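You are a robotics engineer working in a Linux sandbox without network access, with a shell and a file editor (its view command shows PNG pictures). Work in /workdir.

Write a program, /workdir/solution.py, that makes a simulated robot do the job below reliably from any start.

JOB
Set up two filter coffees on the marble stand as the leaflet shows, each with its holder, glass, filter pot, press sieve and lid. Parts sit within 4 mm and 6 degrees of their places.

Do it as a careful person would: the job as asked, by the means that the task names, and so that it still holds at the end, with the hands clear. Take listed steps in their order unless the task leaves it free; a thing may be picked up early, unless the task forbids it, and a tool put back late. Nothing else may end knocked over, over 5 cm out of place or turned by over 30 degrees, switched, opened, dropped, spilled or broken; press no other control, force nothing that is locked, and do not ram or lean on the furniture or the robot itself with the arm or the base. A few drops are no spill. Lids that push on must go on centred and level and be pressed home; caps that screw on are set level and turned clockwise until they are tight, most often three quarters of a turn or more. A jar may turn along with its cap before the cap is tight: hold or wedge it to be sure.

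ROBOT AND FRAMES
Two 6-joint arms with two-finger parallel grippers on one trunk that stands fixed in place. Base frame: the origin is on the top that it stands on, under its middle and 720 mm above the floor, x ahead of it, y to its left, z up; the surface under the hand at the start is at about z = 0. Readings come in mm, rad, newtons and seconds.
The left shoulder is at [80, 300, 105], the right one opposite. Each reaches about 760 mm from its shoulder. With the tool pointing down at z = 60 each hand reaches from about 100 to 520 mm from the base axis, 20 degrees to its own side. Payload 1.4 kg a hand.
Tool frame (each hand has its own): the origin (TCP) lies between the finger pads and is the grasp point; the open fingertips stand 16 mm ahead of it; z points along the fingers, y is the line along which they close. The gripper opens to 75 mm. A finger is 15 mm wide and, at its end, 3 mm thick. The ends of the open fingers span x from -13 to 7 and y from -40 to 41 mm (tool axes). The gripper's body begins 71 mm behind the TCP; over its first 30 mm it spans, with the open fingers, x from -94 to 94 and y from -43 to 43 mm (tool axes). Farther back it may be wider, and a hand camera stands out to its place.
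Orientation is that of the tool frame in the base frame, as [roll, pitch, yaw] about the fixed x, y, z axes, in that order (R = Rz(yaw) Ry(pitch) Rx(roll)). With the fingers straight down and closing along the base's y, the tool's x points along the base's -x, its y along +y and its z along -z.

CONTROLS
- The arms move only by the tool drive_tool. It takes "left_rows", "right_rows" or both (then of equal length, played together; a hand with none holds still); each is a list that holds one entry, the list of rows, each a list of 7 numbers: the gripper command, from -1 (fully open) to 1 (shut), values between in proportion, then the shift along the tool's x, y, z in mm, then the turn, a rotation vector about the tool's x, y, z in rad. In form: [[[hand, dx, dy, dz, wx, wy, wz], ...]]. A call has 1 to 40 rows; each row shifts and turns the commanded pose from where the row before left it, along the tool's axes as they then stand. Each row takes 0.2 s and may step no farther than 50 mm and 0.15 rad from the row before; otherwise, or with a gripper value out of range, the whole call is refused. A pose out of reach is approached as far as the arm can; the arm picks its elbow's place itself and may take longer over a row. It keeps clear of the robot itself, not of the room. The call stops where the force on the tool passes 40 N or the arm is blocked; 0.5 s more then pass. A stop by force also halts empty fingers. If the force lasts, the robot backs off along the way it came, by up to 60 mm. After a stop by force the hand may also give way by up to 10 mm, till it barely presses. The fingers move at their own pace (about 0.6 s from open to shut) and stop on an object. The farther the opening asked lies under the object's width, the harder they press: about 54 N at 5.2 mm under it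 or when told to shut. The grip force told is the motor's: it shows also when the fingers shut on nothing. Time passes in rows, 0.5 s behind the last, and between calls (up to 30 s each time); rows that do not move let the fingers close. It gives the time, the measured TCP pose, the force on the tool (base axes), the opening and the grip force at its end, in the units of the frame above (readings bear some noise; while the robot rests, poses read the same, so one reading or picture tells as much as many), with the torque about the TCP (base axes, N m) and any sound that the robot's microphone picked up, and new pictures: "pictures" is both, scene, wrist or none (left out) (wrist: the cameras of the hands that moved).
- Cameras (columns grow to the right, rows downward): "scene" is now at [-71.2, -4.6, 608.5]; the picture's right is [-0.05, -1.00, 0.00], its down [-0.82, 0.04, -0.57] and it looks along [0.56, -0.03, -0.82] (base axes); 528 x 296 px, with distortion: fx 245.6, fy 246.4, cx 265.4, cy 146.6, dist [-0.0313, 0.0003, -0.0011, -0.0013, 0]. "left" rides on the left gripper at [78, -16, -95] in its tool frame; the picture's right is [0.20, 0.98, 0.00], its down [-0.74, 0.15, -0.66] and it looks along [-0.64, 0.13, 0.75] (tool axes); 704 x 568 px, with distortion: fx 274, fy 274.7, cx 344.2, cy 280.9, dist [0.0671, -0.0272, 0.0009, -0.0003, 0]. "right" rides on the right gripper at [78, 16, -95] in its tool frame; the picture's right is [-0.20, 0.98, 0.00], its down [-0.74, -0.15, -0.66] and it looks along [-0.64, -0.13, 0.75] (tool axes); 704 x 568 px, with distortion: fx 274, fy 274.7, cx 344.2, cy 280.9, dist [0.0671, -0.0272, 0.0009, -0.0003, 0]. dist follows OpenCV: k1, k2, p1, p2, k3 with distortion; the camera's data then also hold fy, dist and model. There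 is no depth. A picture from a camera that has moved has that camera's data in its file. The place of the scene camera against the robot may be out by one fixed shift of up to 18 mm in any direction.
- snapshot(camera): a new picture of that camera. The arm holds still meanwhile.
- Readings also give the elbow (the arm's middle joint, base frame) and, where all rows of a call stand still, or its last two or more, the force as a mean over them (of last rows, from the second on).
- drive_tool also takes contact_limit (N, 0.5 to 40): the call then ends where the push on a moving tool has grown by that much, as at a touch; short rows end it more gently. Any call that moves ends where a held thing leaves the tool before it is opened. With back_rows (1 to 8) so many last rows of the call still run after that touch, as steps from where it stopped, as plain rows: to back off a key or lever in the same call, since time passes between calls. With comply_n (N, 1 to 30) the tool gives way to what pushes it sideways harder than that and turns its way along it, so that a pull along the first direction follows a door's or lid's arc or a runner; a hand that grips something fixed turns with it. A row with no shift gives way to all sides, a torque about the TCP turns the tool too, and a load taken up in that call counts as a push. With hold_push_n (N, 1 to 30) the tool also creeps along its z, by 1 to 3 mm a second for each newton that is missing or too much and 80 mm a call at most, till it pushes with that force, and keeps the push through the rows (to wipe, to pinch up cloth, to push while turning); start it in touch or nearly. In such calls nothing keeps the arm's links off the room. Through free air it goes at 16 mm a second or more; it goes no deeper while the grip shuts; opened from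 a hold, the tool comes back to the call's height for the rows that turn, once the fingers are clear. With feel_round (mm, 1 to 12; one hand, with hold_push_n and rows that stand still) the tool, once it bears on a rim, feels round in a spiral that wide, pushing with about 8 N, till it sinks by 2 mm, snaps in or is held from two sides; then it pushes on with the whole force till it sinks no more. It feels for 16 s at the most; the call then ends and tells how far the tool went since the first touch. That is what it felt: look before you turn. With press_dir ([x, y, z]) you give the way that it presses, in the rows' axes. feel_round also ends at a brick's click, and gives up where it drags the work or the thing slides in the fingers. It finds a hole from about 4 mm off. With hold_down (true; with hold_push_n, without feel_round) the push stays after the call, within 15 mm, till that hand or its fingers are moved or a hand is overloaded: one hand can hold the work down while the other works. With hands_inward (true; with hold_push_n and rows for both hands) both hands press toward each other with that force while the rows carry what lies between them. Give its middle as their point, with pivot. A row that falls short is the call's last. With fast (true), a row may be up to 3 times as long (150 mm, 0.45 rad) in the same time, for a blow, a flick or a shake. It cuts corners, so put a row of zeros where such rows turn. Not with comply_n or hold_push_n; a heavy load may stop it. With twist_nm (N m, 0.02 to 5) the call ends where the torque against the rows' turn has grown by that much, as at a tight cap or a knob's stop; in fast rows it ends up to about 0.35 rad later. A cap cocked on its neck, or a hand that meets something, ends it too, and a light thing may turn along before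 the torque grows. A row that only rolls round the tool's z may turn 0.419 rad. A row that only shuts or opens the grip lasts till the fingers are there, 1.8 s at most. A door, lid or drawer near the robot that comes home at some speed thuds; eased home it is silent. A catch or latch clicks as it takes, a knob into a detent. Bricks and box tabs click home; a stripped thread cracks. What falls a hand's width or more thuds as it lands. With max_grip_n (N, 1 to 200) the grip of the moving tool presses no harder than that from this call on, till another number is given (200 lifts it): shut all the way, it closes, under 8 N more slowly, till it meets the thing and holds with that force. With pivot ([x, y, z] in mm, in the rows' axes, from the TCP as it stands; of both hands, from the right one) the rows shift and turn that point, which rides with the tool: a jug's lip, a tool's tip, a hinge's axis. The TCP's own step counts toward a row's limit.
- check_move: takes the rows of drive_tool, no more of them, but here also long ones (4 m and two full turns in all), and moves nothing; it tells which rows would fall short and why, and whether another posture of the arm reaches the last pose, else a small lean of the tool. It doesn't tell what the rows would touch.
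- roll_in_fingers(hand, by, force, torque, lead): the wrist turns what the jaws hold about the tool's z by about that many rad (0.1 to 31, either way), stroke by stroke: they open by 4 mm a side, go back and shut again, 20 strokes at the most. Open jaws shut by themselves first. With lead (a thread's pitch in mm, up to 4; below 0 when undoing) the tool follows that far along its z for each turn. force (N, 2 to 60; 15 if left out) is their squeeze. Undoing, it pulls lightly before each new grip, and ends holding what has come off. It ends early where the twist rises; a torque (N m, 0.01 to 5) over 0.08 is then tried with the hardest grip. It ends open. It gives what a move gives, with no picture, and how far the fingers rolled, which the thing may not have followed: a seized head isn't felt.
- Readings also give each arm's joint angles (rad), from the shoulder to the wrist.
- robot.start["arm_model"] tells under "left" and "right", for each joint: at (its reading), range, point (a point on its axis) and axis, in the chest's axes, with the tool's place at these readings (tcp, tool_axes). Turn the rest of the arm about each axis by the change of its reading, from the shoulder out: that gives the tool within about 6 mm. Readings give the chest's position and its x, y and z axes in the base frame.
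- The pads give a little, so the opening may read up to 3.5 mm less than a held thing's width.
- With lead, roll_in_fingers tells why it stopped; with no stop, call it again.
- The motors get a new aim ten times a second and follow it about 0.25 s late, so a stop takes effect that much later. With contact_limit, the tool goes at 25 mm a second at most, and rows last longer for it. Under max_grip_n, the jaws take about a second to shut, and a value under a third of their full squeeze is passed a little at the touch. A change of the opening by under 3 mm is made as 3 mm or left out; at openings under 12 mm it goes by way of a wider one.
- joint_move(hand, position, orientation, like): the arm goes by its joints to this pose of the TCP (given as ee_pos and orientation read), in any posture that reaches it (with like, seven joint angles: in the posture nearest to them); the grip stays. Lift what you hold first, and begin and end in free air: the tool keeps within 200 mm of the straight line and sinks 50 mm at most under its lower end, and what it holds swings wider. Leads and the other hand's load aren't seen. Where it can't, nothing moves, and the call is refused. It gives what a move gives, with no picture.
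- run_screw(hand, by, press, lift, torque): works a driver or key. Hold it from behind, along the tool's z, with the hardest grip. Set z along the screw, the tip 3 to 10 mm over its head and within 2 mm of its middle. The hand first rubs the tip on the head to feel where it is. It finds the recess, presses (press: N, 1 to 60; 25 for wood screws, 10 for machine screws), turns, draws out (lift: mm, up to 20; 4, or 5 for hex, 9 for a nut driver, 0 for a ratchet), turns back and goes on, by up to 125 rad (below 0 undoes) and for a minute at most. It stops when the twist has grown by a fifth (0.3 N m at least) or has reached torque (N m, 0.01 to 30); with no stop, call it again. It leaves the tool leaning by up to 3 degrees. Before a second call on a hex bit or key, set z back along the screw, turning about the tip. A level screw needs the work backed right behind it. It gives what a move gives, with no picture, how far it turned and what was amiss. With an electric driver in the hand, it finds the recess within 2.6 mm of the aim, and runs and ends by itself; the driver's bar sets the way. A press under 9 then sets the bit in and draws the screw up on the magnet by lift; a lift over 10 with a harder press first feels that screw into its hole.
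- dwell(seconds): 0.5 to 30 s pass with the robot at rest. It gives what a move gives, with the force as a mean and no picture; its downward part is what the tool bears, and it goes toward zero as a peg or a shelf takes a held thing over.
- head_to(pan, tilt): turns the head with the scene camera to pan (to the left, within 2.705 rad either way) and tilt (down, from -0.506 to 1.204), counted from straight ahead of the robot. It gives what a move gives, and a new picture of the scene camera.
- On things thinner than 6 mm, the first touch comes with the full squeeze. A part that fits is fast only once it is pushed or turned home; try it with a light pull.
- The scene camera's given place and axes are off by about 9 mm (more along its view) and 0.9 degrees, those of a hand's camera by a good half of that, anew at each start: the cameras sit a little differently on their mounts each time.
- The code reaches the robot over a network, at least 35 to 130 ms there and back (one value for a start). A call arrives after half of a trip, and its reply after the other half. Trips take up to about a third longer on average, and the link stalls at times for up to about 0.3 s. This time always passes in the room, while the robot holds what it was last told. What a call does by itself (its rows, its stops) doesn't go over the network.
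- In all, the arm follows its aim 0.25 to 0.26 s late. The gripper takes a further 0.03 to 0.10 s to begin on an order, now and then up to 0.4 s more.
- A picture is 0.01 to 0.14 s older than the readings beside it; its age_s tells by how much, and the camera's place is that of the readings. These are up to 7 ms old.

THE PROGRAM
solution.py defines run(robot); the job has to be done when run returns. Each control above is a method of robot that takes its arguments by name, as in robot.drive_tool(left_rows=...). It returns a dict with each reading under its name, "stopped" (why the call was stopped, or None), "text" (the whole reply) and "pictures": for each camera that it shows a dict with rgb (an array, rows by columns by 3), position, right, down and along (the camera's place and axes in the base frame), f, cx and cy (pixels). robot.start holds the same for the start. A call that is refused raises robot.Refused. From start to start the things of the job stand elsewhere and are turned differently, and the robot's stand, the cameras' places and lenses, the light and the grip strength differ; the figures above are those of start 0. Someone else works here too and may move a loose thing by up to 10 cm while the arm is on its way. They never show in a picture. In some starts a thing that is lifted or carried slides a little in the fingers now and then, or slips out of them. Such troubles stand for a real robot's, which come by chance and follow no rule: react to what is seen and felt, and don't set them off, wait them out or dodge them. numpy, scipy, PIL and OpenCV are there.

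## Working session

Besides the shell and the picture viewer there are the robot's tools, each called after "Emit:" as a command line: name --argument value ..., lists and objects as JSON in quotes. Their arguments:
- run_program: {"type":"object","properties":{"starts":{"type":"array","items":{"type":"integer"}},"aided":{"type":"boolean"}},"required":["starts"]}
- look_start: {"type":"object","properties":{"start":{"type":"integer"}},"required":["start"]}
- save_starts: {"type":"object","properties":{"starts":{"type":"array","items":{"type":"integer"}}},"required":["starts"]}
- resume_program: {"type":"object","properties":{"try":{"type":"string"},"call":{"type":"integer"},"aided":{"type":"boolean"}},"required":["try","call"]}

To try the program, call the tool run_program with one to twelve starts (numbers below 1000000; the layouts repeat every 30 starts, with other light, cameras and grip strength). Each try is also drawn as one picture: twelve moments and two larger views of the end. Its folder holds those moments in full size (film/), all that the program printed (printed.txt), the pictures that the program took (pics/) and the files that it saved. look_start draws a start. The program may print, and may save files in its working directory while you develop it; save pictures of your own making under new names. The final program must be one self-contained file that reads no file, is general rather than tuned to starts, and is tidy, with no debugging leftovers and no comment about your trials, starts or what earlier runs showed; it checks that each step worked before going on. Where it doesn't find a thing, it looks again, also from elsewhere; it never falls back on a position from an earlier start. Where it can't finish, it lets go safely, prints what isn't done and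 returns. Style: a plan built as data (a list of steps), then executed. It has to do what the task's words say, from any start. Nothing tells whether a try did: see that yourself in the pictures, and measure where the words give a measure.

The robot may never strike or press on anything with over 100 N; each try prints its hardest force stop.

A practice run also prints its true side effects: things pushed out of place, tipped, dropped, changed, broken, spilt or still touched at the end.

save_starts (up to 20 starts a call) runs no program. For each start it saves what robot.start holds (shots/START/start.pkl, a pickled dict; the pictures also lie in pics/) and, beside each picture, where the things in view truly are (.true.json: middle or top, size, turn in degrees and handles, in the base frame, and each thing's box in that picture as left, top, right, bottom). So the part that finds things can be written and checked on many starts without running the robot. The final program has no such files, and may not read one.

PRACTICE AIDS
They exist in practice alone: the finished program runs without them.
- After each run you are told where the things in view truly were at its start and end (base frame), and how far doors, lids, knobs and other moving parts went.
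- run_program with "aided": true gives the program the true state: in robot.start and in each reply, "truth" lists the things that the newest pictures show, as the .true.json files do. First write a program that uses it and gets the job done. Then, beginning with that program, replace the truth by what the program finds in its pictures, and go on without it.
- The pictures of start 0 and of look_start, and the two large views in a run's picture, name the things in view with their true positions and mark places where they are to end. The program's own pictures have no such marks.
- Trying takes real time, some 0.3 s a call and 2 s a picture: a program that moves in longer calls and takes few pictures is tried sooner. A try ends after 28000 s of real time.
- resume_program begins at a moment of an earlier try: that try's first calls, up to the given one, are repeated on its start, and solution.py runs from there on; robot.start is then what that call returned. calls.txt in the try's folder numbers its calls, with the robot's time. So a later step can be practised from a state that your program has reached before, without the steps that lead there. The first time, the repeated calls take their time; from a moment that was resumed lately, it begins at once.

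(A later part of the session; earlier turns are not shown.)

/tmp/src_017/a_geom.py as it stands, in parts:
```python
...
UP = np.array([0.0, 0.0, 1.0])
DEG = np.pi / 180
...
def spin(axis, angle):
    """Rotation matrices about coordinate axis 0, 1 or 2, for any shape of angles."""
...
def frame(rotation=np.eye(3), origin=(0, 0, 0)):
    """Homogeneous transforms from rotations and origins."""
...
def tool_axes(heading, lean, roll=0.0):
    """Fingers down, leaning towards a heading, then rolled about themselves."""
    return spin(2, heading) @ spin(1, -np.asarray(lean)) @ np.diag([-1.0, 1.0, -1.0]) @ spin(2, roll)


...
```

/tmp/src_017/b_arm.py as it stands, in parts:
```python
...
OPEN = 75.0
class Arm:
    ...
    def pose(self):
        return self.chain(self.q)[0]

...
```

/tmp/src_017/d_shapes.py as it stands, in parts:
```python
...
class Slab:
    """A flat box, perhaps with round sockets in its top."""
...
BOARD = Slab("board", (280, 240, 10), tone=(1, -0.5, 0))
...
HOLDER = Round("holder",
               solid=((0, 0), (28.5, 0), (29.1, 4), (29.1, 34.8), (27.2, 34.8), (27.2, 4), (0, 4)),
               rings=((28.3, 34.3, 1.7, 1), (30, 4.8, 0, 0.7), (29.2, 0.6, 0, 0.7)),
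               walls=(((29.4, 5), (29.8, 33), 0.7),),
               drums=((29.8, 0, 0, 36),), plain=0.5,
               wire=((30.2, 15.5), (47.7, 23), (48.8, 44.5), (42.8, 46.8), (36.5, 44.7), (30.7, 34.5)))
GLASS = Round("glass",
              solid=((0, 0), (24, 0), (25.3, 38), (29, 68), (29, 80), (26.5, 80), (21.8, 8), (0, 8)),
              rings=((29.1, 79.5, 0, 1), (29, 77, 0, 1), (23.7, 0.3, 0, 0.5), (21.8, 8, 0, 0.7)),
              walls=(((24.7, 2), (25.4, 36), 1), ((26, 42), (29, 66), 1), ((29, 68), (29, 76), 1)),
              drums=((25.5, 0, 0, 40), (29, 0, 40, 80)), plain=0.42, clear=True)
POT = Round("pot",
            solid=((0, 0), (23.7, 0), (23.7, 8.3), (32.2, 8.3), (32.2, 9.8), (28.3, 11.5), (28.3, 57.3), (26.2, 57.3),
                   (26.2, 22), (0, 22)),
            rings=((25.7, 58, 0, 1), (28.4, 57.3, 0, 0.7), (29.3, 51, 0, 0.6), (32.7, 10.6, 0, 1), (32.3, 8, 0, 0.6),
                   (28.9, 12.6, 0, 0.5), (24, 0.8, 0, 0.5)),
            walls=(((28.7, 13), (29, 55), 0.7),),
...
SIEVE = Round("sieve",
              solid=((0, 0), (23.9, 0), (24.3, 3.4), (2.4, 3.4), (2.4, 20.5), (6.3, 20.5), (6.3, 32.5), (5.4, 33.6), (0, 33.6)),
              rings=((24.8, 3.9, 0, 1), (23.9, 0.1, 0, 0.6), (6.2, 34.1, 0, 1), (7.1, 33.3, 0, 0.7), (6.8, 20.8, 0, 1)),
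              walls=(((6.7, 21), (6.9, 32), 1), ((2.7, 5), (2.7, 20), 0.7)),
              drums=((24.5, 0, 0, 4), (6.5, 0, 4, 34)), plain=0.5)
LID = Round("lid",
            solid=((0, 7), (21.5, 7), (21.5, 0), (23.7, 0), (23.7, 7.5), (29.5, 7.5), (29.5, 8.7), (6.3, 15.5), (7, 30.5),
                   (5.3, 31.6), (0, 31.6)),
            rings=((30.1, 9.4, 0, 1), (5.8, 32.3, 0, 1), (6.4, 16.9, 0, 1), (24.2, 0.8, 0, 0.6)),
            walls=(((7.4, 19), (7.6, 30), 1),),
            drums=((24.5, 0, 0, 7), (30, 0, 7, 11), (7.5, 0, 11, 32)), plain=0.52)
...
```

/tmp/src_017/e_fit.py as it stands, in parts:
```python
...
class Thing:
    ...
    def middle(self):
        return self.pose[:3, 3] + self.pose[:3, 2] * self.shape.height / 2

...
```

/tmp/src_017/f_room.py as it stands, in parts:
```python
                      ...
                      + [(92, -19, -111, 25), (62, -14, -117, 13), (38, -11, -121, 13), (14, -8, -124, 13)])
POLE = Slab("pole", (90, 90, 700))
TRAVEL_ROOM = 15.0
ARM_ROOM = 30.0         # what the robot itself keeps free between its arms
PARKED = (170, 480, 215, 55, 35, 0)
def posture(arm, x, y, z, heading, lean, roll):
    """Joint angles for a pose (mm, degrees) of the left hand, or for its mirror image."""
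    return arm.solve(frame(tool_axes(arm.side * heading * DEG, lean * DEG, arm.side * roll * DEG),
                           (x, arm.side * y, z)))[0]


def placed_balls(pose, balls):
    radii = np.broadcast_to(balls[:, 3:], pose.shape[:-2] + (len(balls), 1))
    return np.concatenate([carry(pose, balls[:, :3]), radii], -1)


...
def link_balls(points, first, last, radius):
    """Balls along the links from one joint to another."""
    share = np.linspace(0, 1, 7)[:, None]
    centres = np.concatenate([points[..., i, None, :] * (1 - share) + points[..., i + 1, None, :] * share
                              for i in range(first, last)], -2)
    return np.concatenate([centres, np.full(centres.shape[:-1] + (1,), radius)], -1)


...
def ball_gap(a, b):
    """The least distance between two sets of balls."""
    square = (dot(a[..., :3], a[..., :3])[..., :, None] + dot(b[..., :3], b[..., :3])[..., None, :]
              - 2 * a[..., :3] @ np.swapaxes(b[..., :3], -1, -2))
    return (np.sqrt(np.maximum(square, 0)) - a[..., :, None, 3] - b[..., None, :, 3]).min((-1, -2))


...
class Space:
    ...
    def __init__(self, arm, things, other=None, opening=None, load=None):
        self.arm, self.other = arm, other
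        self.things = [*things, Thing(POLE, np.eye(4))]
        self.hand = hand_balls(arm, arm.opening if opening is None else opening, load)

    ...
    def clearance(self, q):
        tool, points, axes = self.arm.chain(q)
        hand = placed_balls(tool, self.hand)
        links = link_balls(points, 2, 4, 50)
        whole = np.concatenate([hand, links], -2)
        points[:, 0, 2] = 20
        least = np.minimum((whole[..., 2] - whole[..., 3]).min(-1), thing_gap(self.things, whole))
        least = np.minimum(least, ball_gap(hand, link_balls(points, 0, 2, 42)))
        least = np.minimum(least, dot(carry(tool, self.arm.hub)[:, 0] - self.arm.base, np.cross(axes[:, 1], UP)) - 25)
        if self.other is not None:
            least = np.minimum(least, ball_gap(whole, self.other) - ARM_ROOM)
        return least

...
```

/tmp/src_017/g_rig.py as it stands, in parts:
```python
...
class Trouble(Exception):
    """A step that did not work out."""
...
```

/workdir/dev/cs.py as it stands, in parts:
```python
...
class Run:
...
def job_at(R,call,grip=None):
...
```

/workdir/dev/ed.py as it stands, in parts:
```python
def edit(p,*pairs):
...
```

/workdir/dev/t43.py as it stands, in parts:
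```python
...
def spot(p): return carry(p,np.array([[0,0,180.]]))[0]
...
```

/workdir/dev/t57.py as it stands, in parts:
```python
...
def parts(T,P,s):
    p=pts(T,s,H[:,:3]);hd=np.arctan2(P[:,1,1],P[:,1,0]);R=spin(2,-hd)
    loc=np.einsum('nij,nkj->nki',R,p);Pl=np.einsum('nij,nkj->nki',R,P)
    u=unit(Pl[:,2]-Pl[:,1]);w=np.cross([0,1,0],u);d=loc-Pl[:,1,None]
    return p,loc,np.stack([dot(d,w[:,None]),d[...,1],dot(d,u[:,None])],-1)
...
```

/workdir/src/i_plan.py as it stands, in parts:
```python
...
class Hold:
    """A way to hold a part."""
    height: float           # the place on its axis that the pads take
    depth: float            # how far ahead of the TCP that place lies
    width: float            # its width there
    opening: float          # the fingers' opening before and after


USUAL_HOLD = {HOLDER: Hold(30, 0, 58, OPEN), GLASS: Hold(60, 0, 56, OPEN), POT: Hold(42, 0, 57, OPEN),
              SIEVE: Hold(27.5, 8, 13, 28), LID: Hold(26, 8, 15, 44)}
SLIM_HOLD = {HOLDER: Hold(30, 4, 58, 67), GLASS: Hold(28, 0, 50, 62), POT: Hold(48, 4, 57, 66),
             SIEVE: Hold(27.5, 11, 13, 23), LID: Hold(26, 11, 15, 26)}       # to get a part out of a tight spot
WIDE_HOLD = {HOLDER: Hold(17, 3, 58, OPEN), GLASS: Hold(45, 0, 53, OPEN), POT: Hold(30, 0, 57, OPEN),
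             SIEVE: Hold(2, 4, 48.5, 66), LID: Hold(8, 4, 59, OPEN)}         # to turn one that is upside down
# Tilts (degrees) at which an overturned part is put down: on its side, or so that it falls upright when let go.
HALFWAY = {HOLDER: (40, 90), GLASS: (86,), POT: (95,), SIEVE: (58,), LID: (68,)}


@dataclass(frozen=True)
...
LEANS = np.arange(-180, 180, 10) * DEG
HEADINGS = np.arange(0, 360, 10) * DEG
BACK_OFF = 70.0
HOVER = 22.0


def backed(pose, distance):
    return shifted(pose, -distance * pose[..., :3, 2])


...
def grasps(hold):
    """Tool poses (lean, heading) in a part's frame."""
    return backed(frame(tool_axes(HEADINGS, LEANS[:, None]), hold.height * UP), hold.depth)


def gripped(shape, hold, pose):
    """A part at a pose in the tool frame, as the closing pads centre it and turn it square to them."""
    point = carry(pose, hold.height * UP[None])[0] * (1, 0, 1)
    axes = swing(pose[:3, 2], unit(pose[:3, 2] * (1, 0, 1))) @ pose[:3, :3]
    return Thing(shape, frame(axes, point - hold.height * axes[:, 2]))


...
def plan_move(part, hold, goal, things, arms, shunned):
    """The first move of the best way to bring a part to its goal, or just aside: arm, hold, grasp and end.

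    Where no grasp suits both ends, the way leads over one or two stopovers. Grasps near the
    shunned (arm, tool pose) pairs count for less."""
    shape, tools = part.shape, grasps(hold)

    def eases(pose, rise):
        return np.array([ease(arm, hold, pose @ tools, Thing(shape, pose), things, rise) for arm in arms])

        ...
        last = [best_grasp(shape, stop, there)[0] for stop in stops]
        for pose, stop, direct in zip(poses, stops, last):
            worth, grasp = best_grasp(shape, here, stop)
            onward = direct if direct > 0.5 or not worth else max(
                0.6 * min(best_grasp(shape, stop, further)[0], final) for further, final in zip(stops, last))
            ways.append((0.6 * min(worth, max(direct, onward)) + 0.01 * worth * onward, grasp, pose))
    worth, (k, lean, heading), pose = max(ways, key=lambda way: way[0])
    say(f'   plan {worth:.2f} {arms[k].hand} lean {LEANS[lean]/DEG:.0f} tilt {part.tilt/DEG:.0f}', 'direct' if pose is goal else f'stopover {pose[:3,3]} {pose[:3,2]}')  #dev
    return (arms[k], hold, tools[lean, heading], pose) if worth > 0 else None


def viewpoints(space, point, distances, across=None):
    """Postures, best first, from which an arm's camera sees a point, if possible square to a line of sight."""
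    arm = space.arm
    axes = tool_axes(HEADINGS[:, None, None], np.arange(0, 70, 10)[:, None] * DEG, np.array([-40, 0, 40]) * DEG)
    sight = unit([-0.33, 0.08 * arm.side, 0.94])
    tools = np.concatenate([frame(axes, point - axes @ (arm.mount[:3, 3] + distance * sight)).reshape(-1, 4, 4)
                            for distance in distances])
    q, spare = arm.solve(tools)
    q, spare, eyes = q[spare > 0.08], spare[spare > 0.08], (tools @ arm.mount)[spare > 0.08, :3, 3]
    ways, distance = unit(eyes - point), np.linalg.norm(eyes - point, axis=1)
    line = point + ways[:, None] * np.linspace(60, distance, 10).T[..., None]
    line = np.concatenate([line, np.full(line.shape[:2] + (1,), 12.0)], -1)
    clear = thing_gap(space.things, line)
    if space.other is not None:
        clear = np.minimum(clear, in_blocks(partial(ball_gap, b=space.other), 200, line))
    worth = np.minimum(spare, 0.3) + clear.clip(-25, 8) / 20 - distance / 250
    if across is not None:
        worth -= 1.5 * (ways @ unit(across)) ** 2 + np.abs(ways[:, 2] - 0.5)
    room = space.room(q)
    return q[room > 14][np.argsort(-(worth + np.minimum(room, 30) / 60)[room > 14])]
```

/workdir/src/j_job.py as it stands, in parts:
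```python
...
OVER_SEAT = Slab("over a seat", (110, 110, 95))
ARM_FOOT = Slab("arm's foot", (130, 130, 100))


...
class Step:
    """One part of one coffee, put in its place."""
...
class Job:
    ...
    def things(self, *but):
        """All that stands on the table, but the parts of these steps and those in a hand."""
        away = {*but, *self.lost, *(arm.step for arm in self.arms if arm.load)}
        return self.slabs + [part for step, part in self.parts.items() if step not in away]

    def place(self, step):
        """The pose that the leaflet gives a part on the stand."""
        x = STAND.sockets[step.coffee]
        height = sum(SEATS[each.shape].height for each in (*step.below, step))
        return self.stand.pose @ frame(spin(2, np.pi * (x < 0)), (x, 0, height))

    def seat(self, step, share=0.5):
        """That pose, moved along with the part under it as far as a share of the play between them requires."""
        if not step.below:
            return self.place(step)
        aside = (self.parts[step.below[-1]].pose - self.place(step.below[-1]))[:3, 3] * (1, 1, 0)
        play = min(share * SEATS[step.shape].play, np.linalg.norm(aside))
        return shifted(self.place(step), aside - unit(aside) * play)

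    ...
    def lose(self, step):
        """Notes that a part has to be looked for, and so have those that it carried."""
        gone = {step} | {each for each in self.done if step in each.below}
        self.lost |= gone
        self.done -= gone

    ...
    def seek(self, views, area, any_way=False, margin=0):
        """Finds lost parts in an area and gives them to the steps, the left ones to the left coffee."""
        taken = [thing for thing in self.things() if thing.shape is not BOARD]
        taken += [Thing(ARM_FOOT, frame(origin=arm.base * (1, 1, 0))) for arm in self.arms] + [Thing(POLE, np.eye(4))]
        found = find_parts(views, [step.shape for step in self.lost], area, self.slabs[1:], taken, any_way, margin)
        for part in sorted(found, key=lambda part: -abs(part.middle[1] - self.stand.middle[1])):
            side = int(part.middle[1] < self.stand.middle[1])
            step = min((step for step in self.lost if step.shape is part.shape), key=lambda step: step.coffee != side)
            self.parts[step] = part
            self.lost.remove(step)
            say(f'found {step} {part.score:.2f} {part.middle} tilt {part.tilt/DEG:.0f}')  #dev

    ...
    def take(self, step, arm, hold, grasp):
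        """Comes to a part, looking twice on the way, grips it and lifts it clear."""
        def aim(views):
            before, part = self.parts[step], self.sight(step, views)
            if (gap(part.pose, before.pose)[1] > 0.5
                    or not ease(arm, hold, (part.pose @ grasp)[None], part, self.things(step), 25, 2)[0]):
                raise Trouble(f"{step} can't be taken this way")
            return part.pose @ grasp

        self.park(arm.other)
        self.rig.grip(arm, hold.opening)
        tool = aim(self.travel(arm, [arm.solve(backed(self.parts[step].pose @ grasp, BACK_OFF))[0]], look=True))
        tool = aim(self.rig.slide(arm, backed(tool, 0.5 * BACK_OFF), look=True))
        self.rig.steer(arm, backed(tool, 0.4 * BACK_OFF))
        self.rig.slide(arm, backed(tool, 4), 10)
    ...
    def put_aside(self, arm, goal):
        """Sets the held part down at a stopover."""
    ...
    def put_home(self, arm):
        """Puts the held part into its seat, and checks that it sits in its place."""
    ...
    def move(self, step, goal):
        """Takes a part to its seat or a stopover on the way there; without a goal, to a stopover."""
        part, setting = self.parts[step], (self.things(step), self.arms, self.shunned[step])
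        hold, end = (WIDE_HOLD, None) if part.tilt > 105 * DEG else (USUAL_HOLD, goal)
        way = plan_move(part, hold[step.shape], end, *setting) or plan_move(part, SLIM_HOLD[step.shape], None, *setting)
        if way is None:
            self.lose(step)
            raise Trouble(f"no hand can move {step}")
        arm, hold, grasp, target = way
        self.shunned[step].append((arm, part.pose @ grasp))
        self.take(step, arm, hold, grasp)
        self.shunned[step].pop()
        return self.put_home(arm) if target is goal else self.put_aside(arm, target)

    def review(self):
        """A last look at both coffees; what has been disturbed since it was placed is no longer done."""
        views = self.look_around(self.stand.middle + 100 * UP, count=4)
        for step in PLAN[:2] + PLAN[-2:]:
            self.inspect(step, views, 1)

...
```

```bash
cd /workdir && cat > /tmp/e.py <<'E'
exec(open('/workdir/dev/ed.py').read())
edit('src/d_shapes.py',("drums=((29.8, 0, 0, 36),), plain=0.5,","drums=((29.8, 0, 0, 11), (29.8, 27, 11, 36)), plain=0.5,"))
edit('src/f_room.py',
("""POLE = Slab("pole", (90, 90, 700))
""","""POLE = Slab("pole", (90, 90, 700))
ARM_FOOT = Slab("arm's foot", (72, 214, 59))
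"""),
("""def placed_balls(pose, balls):""",'''def fixtures(arms):
    """The parts of the robot that stand on the table."""
    return [Thing(POLE, np.eye(4)), *(Thing(ARM_FOOT, frame(origin=arm.base * (1, 1, 0))) for arm in arms)]


def placed_balls(pose, balls):'''),
("self.things = [*things, Thing(POLE, np.eye(4))]","self.things = [*things, *fixtures((arm, arm.other))]"),
("""        links = link_balls(points, 2, 4, 50)
        whole = np.concatenate([hand, links], -2)
        points[:, 0, 2] = 20
""","""        whole = np.concatenate([hand, link_balls(points, 2, 4, 50)], -2)
        upper_arm = np.concatenate([link_balls(points, 0, 1, 50), link_balls(points, 1, 2, 39)], -2)
"""),
("ball_gap(hand, link_balls(points, 0, 2, 42))","ball_gap(hand, upper_arm)"))
edit('src/i_plan.py',
("""    opening: float          # the fingers' opening before and after
""","""    opening: float          # the fingers' opening before and after
    aside: float = 0.0      # how far that place lies off its axis, if only its wall is pinched


@dataclass(frozen=True)
class Move:
    \"\"\"A way to take a part and to put it down again.\"\"\"
    worth: float
    arm: Arm
    hold: Hold
    grasp: np.ndarray       # the tool pose in the part's frame
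    end: np.ndarray         # the pose that the part is put down in
"""),
(("USUAL_HOLD = {","# Tilts"),
"""USUAL_HOLD = {HOLDER: Hold(30, 0, 58, OPEN), GLASS: Hold(60, 0, 56, OPEN), POT: Hold(42, 0, 57, OPEN),
              SIEVE: Hold(27.5, 8, 13, 28), LID: Hold(26, 8, 15, 44)}
# Holds that get a part out of a tight spot.
SLIM_HOLDS = {HOLDER: [Hold(30, 5, 2, 24, -28), Hold(30, 5, 2, 24, 28), Hold(30, 4, 58, 67)],
              GLASS: [Hold(28, 0, 50, 62)], POT: [Hold(48, 4, 57, 66)],
              SIEVE: [Hold(27.5, 11, 13, 23)], LID: [Hold(26, 11, 15, 26)]}
# Holds for a part that lies upside down.
WIDE_HOLD = {HOLDER: Hold(17, 3, 58, OPEN), GLASS: Hold(45, 0, 53, OPEN), POT: Hold(30, 0, 57, OPEN),
             SIEVE: Hold(2, 4, 48.5, 66), LID: Hold(8, 4, 59, OPEN)}
"""),
("    return backed(frame(tool_axes(HEADINGS, LEANS[:, None]), hold.height * UP), hold.depth)",
 "    return frame(tool_axes(HEADINGS, LEANS[:, None]), hold.height * UP) @ frame(origin=(0, hold.aside, -hold.depth))"),
("hold.height * UP[None])[0] * (1, 0, 1)","hold.height * UP[None])[0] * (1, 0, 1) - (0, hold.aside, 0)"),
("or just aside: arm, hold, grasp and end.","or without one just aside."),
("    return (arms[k], hold, tools[lean, heading], pose) if worth > 0 else None","    return Move(worth, arms[k], hold, tools[lean, heading], pose)"),
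("""def viewpoints(space""",'''def choose_move(part, goal, *setting):
    """The best move with the usual hold; if that is poor, with one that only gets the part to a better place."""
    overturned = part.tilt > 105 * DEG
    moves = [plan_move(part, WIDE_HOLD[part.shape], None, *setting) if overturned
             else plan_move(part, USUAL_HOLD[part.shape], goal, *setting)]
    for hold in SLIM_HOLDS[part.shape]:
        if moves[-1].worth < POOR:
            moves.append(plan_move(part, hold, None, *setting))
            moves.sort(key=lambda move: move.worth)
    return moves[-1]


def viewpoints(space'''),
("HOVER = 22.0\n","HOVER = 22.0\nPOOR = 0.12             # the worth under which a move leaves next to no room\n"))
edit('src/j_job.py',
("""ARM_FOOT = Slab("arm's foot", (130, 130, 100))
""",""),
("""        taken = [thing for thing in self.things() if thing.shape is not BOARD]
        taken += [Thing(ARM_FOOT, frame(origin=arm.base * (1, 1, 0))) for arm in self.arms] + [Thing(POLE, np.eye(4))]
""","""        taken = [thing for thing in self.things() if thing.shape is not BOARD] + fixtures(self.arms)
"""),
(("        part, setting = self.parts[step]","    def review"),
"""        part = self.parts[step]
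        move = choose_move(part, goal, self.things(step), self.arms, self.shunned[step])
        if not move.worth:
            self.lose(step)
            raise Trouble(f"no hand can move {step}")
        self.shunned[step].append((move.arm, part.pose @ move.grasp))
        self.take(step, move.arm, move.hold, move.grasp)
        self.shunned[step].pop()
        return self.put_home(move.arm) if move.end is goal else self.put_aside(move.arm, move.end)

"""))
E
python /tmp/e.py; cat dev/t47.py; cat > dev/t60.py <<'E'
# holder and lid near the arm's foot
exec(open('/workdir/dev/lay.py').read())
NOTE=[]
def say(*a): NOTE.append(' '.join(map(str,a)))
rng=np.random.default_rng(int(sys.argv[1]))
R=Run('019_start25');J=job_at(R,68);st=Step(HOLDER,1)
for a in J.arms: a.motors=posture(a,*PARKED)
def show(P,st):
    t=time.time();NOTE.clear();m=choose_move(P,J.seat(st) if not st.below else J.place(st),J.things(st),J.arms,[]);print(P.shape.name,P.middle[:2].round(),f'yaw {np.arctan2(*P.pose[1::-1,0])/DEG:.0f}',[n.split()[1]+n.split()[2][0]+n.split()[4] for n in NOTE],m.hold.aside,f'{time.time()-t:.0f}s',flush=True)
show(J.parts[st],st)
for k in range(14):
    sh=(HOLDER,HOLDER,LID)[k%3]
    show(Thing(sh,frame(spin(2,rng.uniform(-1.7,1.7)),[rng.uniform(128,150),rng.uniform(-400,-200),0])),Step(sh,1)) if sh is HOLDER else None
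E
export OMP_NUM_THREADS=1; (timeout 500 python dev/t60.py 1 > /tmp/a.txt 2>&1 &  timeout 500 python dev/t60.py 2 > /tmp/b.txt 2>&1; wait); cat /tmp/a.txt /tmp/b.txt
```

```text
exec(open('/workdir/dev/lay.py').read())
NOTE=[]
def say(*a): NOTE.append(' '.join(map(str,a)))
for s in map(int,sys.argv[1:]):
  for flip in (0,1):
    J=layout(s,flip);out=[];t0=time.time()
    if flip and not any(p.tilt>1 for p in J.parts.values()): continue
    for st in PLAN:
        w=[]
        for n in range(4):
            if (flip and st.shape is not GLASS) or st not in J.parts: break
            way=plan_move(J.parts[st],USUAL_HOLD[st.shape],g:=J.seat(st),J.things(st),J.arms,[]) or plan_move(J.parts[st],SLIM_HOLD[st.shape],None,J.things(st),J.arms,[])
            x=NOTE[-1].split();w.append(x[1][1:]+x[2][0]+x[4])
            if not way: w.append('FAIL');break
            if way[-1] is g: break
            J.parts[st]=Thing(st.shape,way[-1])
        J.parts[st]=Thing(st.shape,J.place(st));out.append('>'.join(w))
    print(s,flip,' | '.join(o for o in out if o),f'{time.time()-t0:.0f}s',flush=True)
holder [ 148. -247.] yaw -100 ['0.00l-180', '0.51r10'] -28 29s
holder [ 149. -371.] yaw 2 ['0.36r-20'] 0.0 14s
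holder [ 135. -315.] yaw 87 ['0.00l-180', '0.26r-10'] -28 28s
holder [ 137. -290.] yaw 64 ['0.00l-180', '0.39r-10'] -28 29s
holder [ 145. -292.] yaw -92 ['0.00l-180', '0.42r-10'] -28 27s
holder [ 145. -339.] yaw -33 ['0.23r-20'] 0.0 13s
holder [ 131. -319.] yaw -9 ['0.00l-180', '0.15r-10'] -28 28s
holder [ 134. -250.] yaw -58 ['0.14r-30'] 0.0 14s
holder [ 139. -204.] yaw -43 ['0.35r10'] 0.0 1s
holder [ 144. -292.] yaw 90 ['0.09r-30', '0.42r-10'] -28 29s
holder [ 132. -206.] yaw -43 ['0.38r-20'] 0.0 16s
holder [ 148. -247.] yaw -100 ['0.00l-180', '0.51r10'] -28 29s
holder [ 135. -237.] yaw -46 ['0.28r-20'] 0.0 15s
holder [ 141. -254.] yaw -79 ['0.00l-180', '0.48r-10'] -28 31s
holder [ 129. -345.] yaw -61 ['0.00l-180', '0.00l-180', '0.41r-10'] 28 39s
holder [ 140. -370.] yaw 31 ['0.23r-20'] 0.0 13s
holder [ 143. -315.] yaw -13 ['0.21r-10'] 0.0 13s
holder [ 149. -263.] yaw 26 ['0.36r-10'] 0.0 15s
holder [ 132. -331.] yaw -21 ['0.00l-180', '0.23r-10'] -28 24s
holder [ 148. -245.] yaw 2 ['0.38r-10'] 0.0 14s
holder [ 148. -306.] yaw -35 ['0.27r-10'] 0.0 12s
holder [ 130. -379.] yaw 38 ['0.17r-30'] 0.0 14s
```

```bash
cd /workdir && ./mk.sh && wc -l src/*.py solution.py && cat mk.sh && cat dev/t47.py && cat dev/t51.py
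```

```text
ok
   120 src/a_geom.py
   140 src/b_arm.py
   172 src/c_cam.py
   208 src/d_shapes.py
   179 src/e_fit.py
   162 src/f_room.py
   100 src/g_rig.py
   278 src/h_find.py
   208 src/i_plan.py
   519 src/j_job.py
  2120 solution.py
  4206 total
#!/bin/sh
cd /workdir && cat src/[a-j]_*.py dev/logged.py > solution.py && python -m py_compile solution.py && echo ok
exec(open('/workdir/dev/lay.py').read())
NOTE=[]
def say(*a): NOTE.append(' '.join(map(str,a)))
for s in map(int,sys.argv[1:]):
  for flip in (0,1):
    J=layout(s,flip);out=[];t0=time.time()
    if flip and not any(p.tilt>1 for p in J.parts.values()): continue
    for st in PLAN:
        w=[]
        for n in range(4):
            if (flip and st.shape is not GLASS) or st not in J.parts: break
            way=plan_move(J.parts[st],USUAL_HOLD[st.shape],g:=J.seat(st),J.things(st),J.arms,[]) or plan_move(J.parts[st],SLIM_HOLD[st.shape],None,J.things(st),J.arms,[])
            x=NOTE[-1].split();w.append(x[1][1:]+x[2][0]+x[4])
            if not way: w.append('FAIL');break
            if way[-1] is g: break
            J.parts[st]=Thing(st.shape,way[-1])
        J.parts[st]=Thing(st.shape,J.place(st));out.append('>'.join(w))
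    print(s,flip,' | '.join(o for o in out if o),f'{time.time()-t0:.0f}s',flush=True)
# planner on fallen parts
exec(open('/workdir/dev/lay.py').read())
NOTE=[]
def say(*a): NOTE.append(' '.join(map(str,a)))
rng=np.random.default_rng(int(sys.argv[1]))
for sh in [s for s in PARTS if s.name in sys.argv[2:]]:
  for tilt,h in rests(sh)[1:]:
    if tilt<1: continue
    out=[]
    for k in range(4):
        J=layout(int(rng.choice([2,4,6,8,10,12])));st=Step(sh,0)
        for s in PLAN[:PLAN.index(st)]: J.parts[s]=Thing(s.shape,J.place(s))
        while True:
            p=np.array([rng.uniform(150,480),rng.uniform(-400,400),5,0])
            if thing_gap([t for t in J.things(st) if t.shape is not BOARD],(p+(0,0,12,0))[None])>55 and min(np.linalg.norm(p[:2]-a.base[:2]) for a in J.arms)>160: break
        g=10*(thing_gap(J.slabs[2:],p[None])<0);t,roll=tilt,rng.choice([.97,-.97])
        if sh is HOLDER and tilt>3: t,roll,g=170.5*DEG,np.pi,g+4.6
        J.parts[st]=Thing(sh,frame(spin(2,rng.uniform(0,7))@spin(1,t)@spin(2,roll),[*p[:2],g+h])@frame(origin=-sh.height/2*UP));w=[]
        for n in range(5):
            a=(J.things(st),J.arms,[]);P=J.parts[st]
            way=plan_move(P,USUAL_HOLD[sh],g:=J.seat(st),*a) or plan_move(P,SLIM_HOLD[sh],None,*a) or plan_move(P,WIDE_HOLD[sh],None,*a)
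            x=NOTE[-1].split();w.append(x[1][1:]+x[2][0]+x[4]+'s'*bool(way and way[1] is SLIM_HOLD[sh])+'w'*bool(way and way[1] is WIDE_HOLD[sh]))
            if not way: w.append('FAIL');break
            if way[-1] is g: break
            P=Thing(sh,way[-1]);w[-1]+=f'({P.tilt/DEG:.0f})'
            if .1<P.tilt<1.2: P=Thing(sh,frame(swing(P.pose[:3,2],UP)@P.pose[:3,:3],[*P.middle[:2],10*(thing_gap(J.slabs[2:],np.array([[*P.middle[:2],5,0]]))<0)]))
            J.parts[st]=P
        out.append('>'.join(w))
    print(sh.name,f'{tilt/DEG:.0f} {h:.0f}:',' | '.join(out),flush=True)
```

```bash
cd /workdir && cat src/i_plan.py
```

```text
# ---------------------------------------------------------------- choosing grasps and viewpoints

@dataclass(frozen=True)
class Hold:
    """A way to hold a part."""
    height: float           # the place on its axis that the pads take
    depth: float            # how far ahead of the TCP that place lies
    width: float            # its width there
    opening: float          # the fingers' opening before and after
    aside: float = 0.0      # how far that place lies off its axis, if only its wall is pinched


@dataclass(frozen=True)
class Move:
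    """A way to take a part and to put it down again."""
    worth: float
    arm: Arm
    hold: Hold
    grasp: np.ndarray       # the tool pose in the part's frame
    end: np.ndarray         # the pose that the part is put down in


USUAL_HOLD = {HOLDER: Hold(30, 0, 58, OPEN), GLASS: Hold(60, 0, 56, OPEN), POT: Hold(42, 0, 57, OPEN),
              SIEVE: Hold(27.5, 8, 13, 28), LID: Hold(26, 8, 15, 44)}
# Holds that get a part out of a tight spot.
SLIM_HOLDS = {HOLDER: [Hold(30, 5, 2, 24, -28), Hold(30, 5, 2, 24, 28), Hold(30, 4, 58, 67)],
              GLASS: [Hold(28, 0, 50, 62)], POT: [Hold(48, 4, 57, 66)],
              SIEVE: [Hold(27.5, 11, 13, 23)], LID: [Hold(26, 11, 15, 26)]}
# Holds for a part that lies upside down.
WIDE_HOLD = {HOLDER: Hold(17, 3, 58, OPEN), GLASS: Hold(45, 0, 53, OPEN), POT: Hold(30, 0, 57, OPEN),
             SIEVE: Hold(2, 4, 48.5, 66), LID: Hold(8, 4, 59, OPEN)}
# Tilts (degrees) at which an overturned part is put down: on its side, or so that it falls upright when let go.
HALFWAY = {HOLDER: (40, 90), GLASS: (86,), POT: (95,), SIEVE: (58,), LID: (68,)}


@dataclass(frozen=True)
class Seat:
    """Where a part belongs."""
    base: object            # the shape it goes on
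    height: float           # its height over the base's origin when home
    insertion: float        # how far it goes down from the base's rim
    play: float             # how far it can sit off the base's middle
    near_enough: float      # the share of the allowed misfit that is left without another try


SEATS = {HOLDER: Seat(STAND, SOCKET_FLOOR, STAND.height - SOCKET_FLOOR, 0, 0.6),
         GLASS: Seat(HOLDER, 4, 32, 1.6, 0.58),
         POT: Seat(GLASS, 72, 8, 1.8, 0.6),
         SIEVE: Seat(POT, 22, 36, 1, 0.75),
         LID: Seat(POT, 51, 7, 1.2, 0.75)}
LEANS = np.arange(-180, 180, 10) * DEG
HEADINGS = np.arange(0, 360, 10) * DEG
BACK_OFF = 70.0
HOVER = 22.0
POOR = 0.12             # the worth under which a move leaves next to no room


def backed(pose, distance):
    return shifted(pose, -distance * pose[..., :3, 2])


@lru_cache(None)
def grasps(hold):
    """Tool poses (lean, heading) in a part's frame."""
    return frame(tool_axes(HEADINGS, LEANS[:, None]), hold.height * UP) @ frame(origin=(0, hold.aside, -hold.depth))


def gripped(shape, hold, pose):
    """A part at a pose in the tool frame, as the closing pads centre it and turn it square to them."""
    point = carry(pose, hold.height * UP[None])[0] * (1, 0, 1) - (0, hold.aside, 0)
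    axes = swing(pose[:3, 2], unit(pose[:3, 2] * (1, 0, 1))) @ pose[:3, :3]
    return Thing(shape, frame(axes, point - hold.height * axes[:, 2]))


def leeway_in_hand(arm, slide):
    """A held part may slide along the pads (mm) and turn about the line between them, but hardly otherwise."""
    axis = (arm.pose @ arm.load.pose)[:3, 2]
    side = unit(np.cross(arm.pose[:3, 1], axis))
    axes = np.column_stack([side, np.cross(axis, side), axis])
    return leeway((slide, 1.5, slide), (1.2, 2 * slide, 4), axes, -arm.hold.height * axis)


def tool_for(arm, goal):
    """The tool pose nearest to the present one that puts the held part at a goal."""
    if not arm.load.shape.wire:
        held = arm.pose @ arm.load.pose
        goal = frame(swing(held[:3, 2], goal[:3, 2]) @ held[:3, :3], goal[:3, 3])
    return goal @ inverse(arm.load.pose)


def ease(arm, hold, tools, part, things, rise, grace=0):
    """0 to 1: how freely a hand comes to tool poses at a part, and rises from there with it.

    A grace (mm, and hundredths of a rad) lowers the demands, for a way that has been begun."""
    stages = np.stack([tools, backed(tools, 0.5 * BACK_OFF), backed(tools, BACK_OFF), shifted(tools, rise * UP)], -3)
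    q, spare = arm.solve(stages)
    value = np.interp(spare.min(-1) + grace / 100, (0.02, 0.06, 0.15, 0.4), (0, 0.4, 0.85, 1))
    fit = value > 0
    near = [thing for thing in things if thing_gap([thing], np.array([[*part.middle, 0]])) < 330]
    space = Space(arm, near, arm_balls(arm.other, posture(arm.other, *PARKED)), hold.opening)
    value[fit] *= np.interp(space.room(q[fit]).min(-1) + grace, (1, 3, 8, 20), (0, 0.5, 0.9, 1))
    value[fit] *= thing_gap([part], placed_balls(tools[fit], hand_balls(arm, hold.opening))) + grace > 0.5
    return value


def best_grasp(shape, here, there):
    """The worth and the (arm, lean, heading) of the best grasp that is easy at both ends of a move."""
    worth = 1 - 0.2 * np.abs(LEANS[:, None] - 10 * DEG)
    if shape.wire:
        worth = worth * np.interp(np.abs(np.sin(HEADINGS)), (0, 0.55, 0.8, 0.81), (1, 0.95, 0.6, 0))
    else:
        there = there.max(-1, keepdims=True)
    worth = worth * np.minimum(here, there) * (0.9 + 0.1 * np.maximum(here, there))
    return worth.max(), np.unravel_index(worth.argmax(), worth.shape)


def stopover_poses(part, things, arms, rng, count):
    """Poses, clear of everything, in which a part could be set down at about so many spots."""
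    spots = area_grid(20, ((140, 500), (-560, 560))).reshape(-1, 2)
    balls = np.column_stack([spots, np.broadcast_to((5, 0), spots.shape)])[:, None]
    boards = [thing for thing in things if thing.shape is BOARD]
    edge = thing_gap(boards, balls)
    inner = np.max([(np.array(BOARD.size[:2]) / 2 - np.abs(carry(inverse(board.pose), balls[:, 0, :3])[:, :2])).min(1)
                    for board in boards], 0)
    room = thing_gap([thing for thing in things if thing.shape is not BOARD], balls + (0, 0, 15, 0))
    reach = np.min([np.linalg.norm(spots - arm.base[:2], axis=1) for arm in arms], 0)
    poses = []
    centred = frame(spin(2, np.arctan2(part.pose[2, 1], -part.pose[2, 0])), -part.shape.height / 2 * UP)
    for tilt in np.array([0, *(HALFWAY[part.shape] if part.tilt > 0.6 else ())]) * DEG:
        height = max(r * np.sin(tilt) + (part.shape.height / 2 - z) * np.cos(tilt) for r, z in part.shape.solid)
        needed = np.hypot(part.shape.radius, part.shape.height / 2 * np.sin(tilt)) + 12 * bool(part.shape.wire)
        worth = np.minimum(room, 100) - 0.15 * np.abs(reach - 300) - 0.05 * np.linalg.norm(spots - part.middle[:2], axis=1)
        worth[(room < needed + 18) | (np.maximum(edge, inner) < needed + 5)] = -np.inf
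        for _ in range(count if tilt or part.shape.wire else 2 * count):
            best = worth.argmax()
            if np.isfinite(worth[best]):
                middle = np.array([*spots[best], height + BOARD.height * (inner[best] > 0)])
                yaws = rng.uniform(0, 1) + np.arange(0, 360, 45) * DEG if tilt or part.shape.wire else [0]
                poses += [frame(spin(2, yaw) @ spin(1, tilt), middle) @ centred for yaw in yaws]
            worth[np.linalg.norm(spots - spots[best], axis=1) < 70] = -np.inf
    return poses


def plan_move(part, hold, goal, things, arms, shunned):
    """The first move of the best way to bring a part to its goal, or without one just aside.

    Where no grasp suits both ends, the way leads over one or two stopovers. Grasps near the
    shunned (arm, tool pose) pairs count for less."""
    shape, tools = part.shape, grasps(hold)

    def eases(pose, rise):
        return np.array([ease(arm, hold, pose @ tools, Thing(shape, pose), things, rise) for arm in arms])

    here = eases(part.pose, 25)
    there = np.ones_like(here) if goal is None else eases(goal, SEATS[shape].insertion + HOVER)
    for arm, tool in shunned:
        alike = np.einsum("ij,...ij->...", tool[:3, :3], (part.pose @ tools)[..., :3, :3]) > 2.8
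        here[arms.index(arm)] *= np.where(alike, 0.5, 0.9)
    worth, grasp = best_grasp(shape, here, there * (goal is not None))
    ways = [(worth, grasp, goal)]
    if worth < 0.35:
        poses = stopover_poses(part, things, arms, np.random.default_rng(len(shunned)), 6)
        stops = [eases(pose, 25) for pose in poses]
        last = [best_grasp(shape, stop, there)[0] for stop in stops]
        for pose, stop, direct in zip(poses, stops, last):
            worth, grasp = best_grasp(shape, here, stop)
            onward = direct if direct > 0.5 or not worth else max(
                0.6 * min(best_grasp(shape, stop, further)[0], final) for further, final in zip(stops, last))
            ways.append((0.6 * min(worth, max(direct, onward)) + 0.01 * worth * onward, grasp, pose))
    worth, (k, lean, heading), pose = max(ways, key=lambda way: way[0])
    say(f'   plan {worth:.2f} {arms[k].hand} lean {LEANS[lean]/DEG:.0f} tilt {part.tilt/DEG:.0f}', 'direct' if pose is goal else f'stopover {pose[:3,3]} {pose[:3,2]}')  #dev
    return Move(worth, arms[k], hold, tools[lean, heading], pose)


def choose_move(part, goal, *setting):
    """The best move with the usual hold; if that is poor, with one that only gets the part to a better place."""
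    overturned = part.tilt > 105 * DEG
    moves = [plan_move(part, WIDE_HOLD[part.shape], None, *setting) if overturned
             else plan_move(part, USUAL_HOLD[part.shape], goal, *setting)]
    for hold in SLIM_HOLDS[part.shape]:
        if moves[-1].worth < POOR:
            moves.append(plan_move(part, hold, None, *setting))
            moves.sort(key=lambda move: move.worth)
    return moves[-1]


def viewpoints(space, point, distances, across=None):
    """Postures, best first, from which an arm's camera sees a point, if possible square to a line of sight."""
    arm = space.arm
    axes = tool_axes(HEADINGS[:, None, None], np.arange(0, 70, 10)[:, None] * DEG, np.array([-40, 0, 40]) * DEG)
    sight = unit([-0.33, 0.08 * arm.side, 0.94])
    tools = np.concatenate([frame(axes, point - axes @ (arm.mount[:3, 3] + distance * sight)).reshape(-1, 4, 4)
                            for distance in distances])
    q, spare = arm.solve(tools)
    q, spare, eyes = q[spare > 0.08], spare[spare > 0.08], (tools @ arm.mount)[spare > 0.08, :3, 3]
    ways, distance = unit(eyes - point), np.linalg.norm(eyes - point, axis=1)
    line = point + ways[:, None] * np.linspace(60, distance, 10).T[..., None]
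    line = np.concatenate([line, np.full(line.shape[:2] + (1,), 12.0)], -1)
    clear = thing_gap(space.things, line)
    if space.other is not None:
        clear = np.minimum(clear, in_blocks(partial(ball_gap, b=space.other), 200, line))
    worth = np.minimum(spare, 0.3) + clear.clip(-25, 8) / 20 - distance / 250
    if across is not None:
        worth -= 1.5 * (ways @ unit(across)) ** 2 + np.abs(ways[:, 2] - 0.5)
    room = space.room(q)
    return q[room > 14][np.argsort(-(worth + np.minimum(room, 30) / 60)[room > 14])]
```

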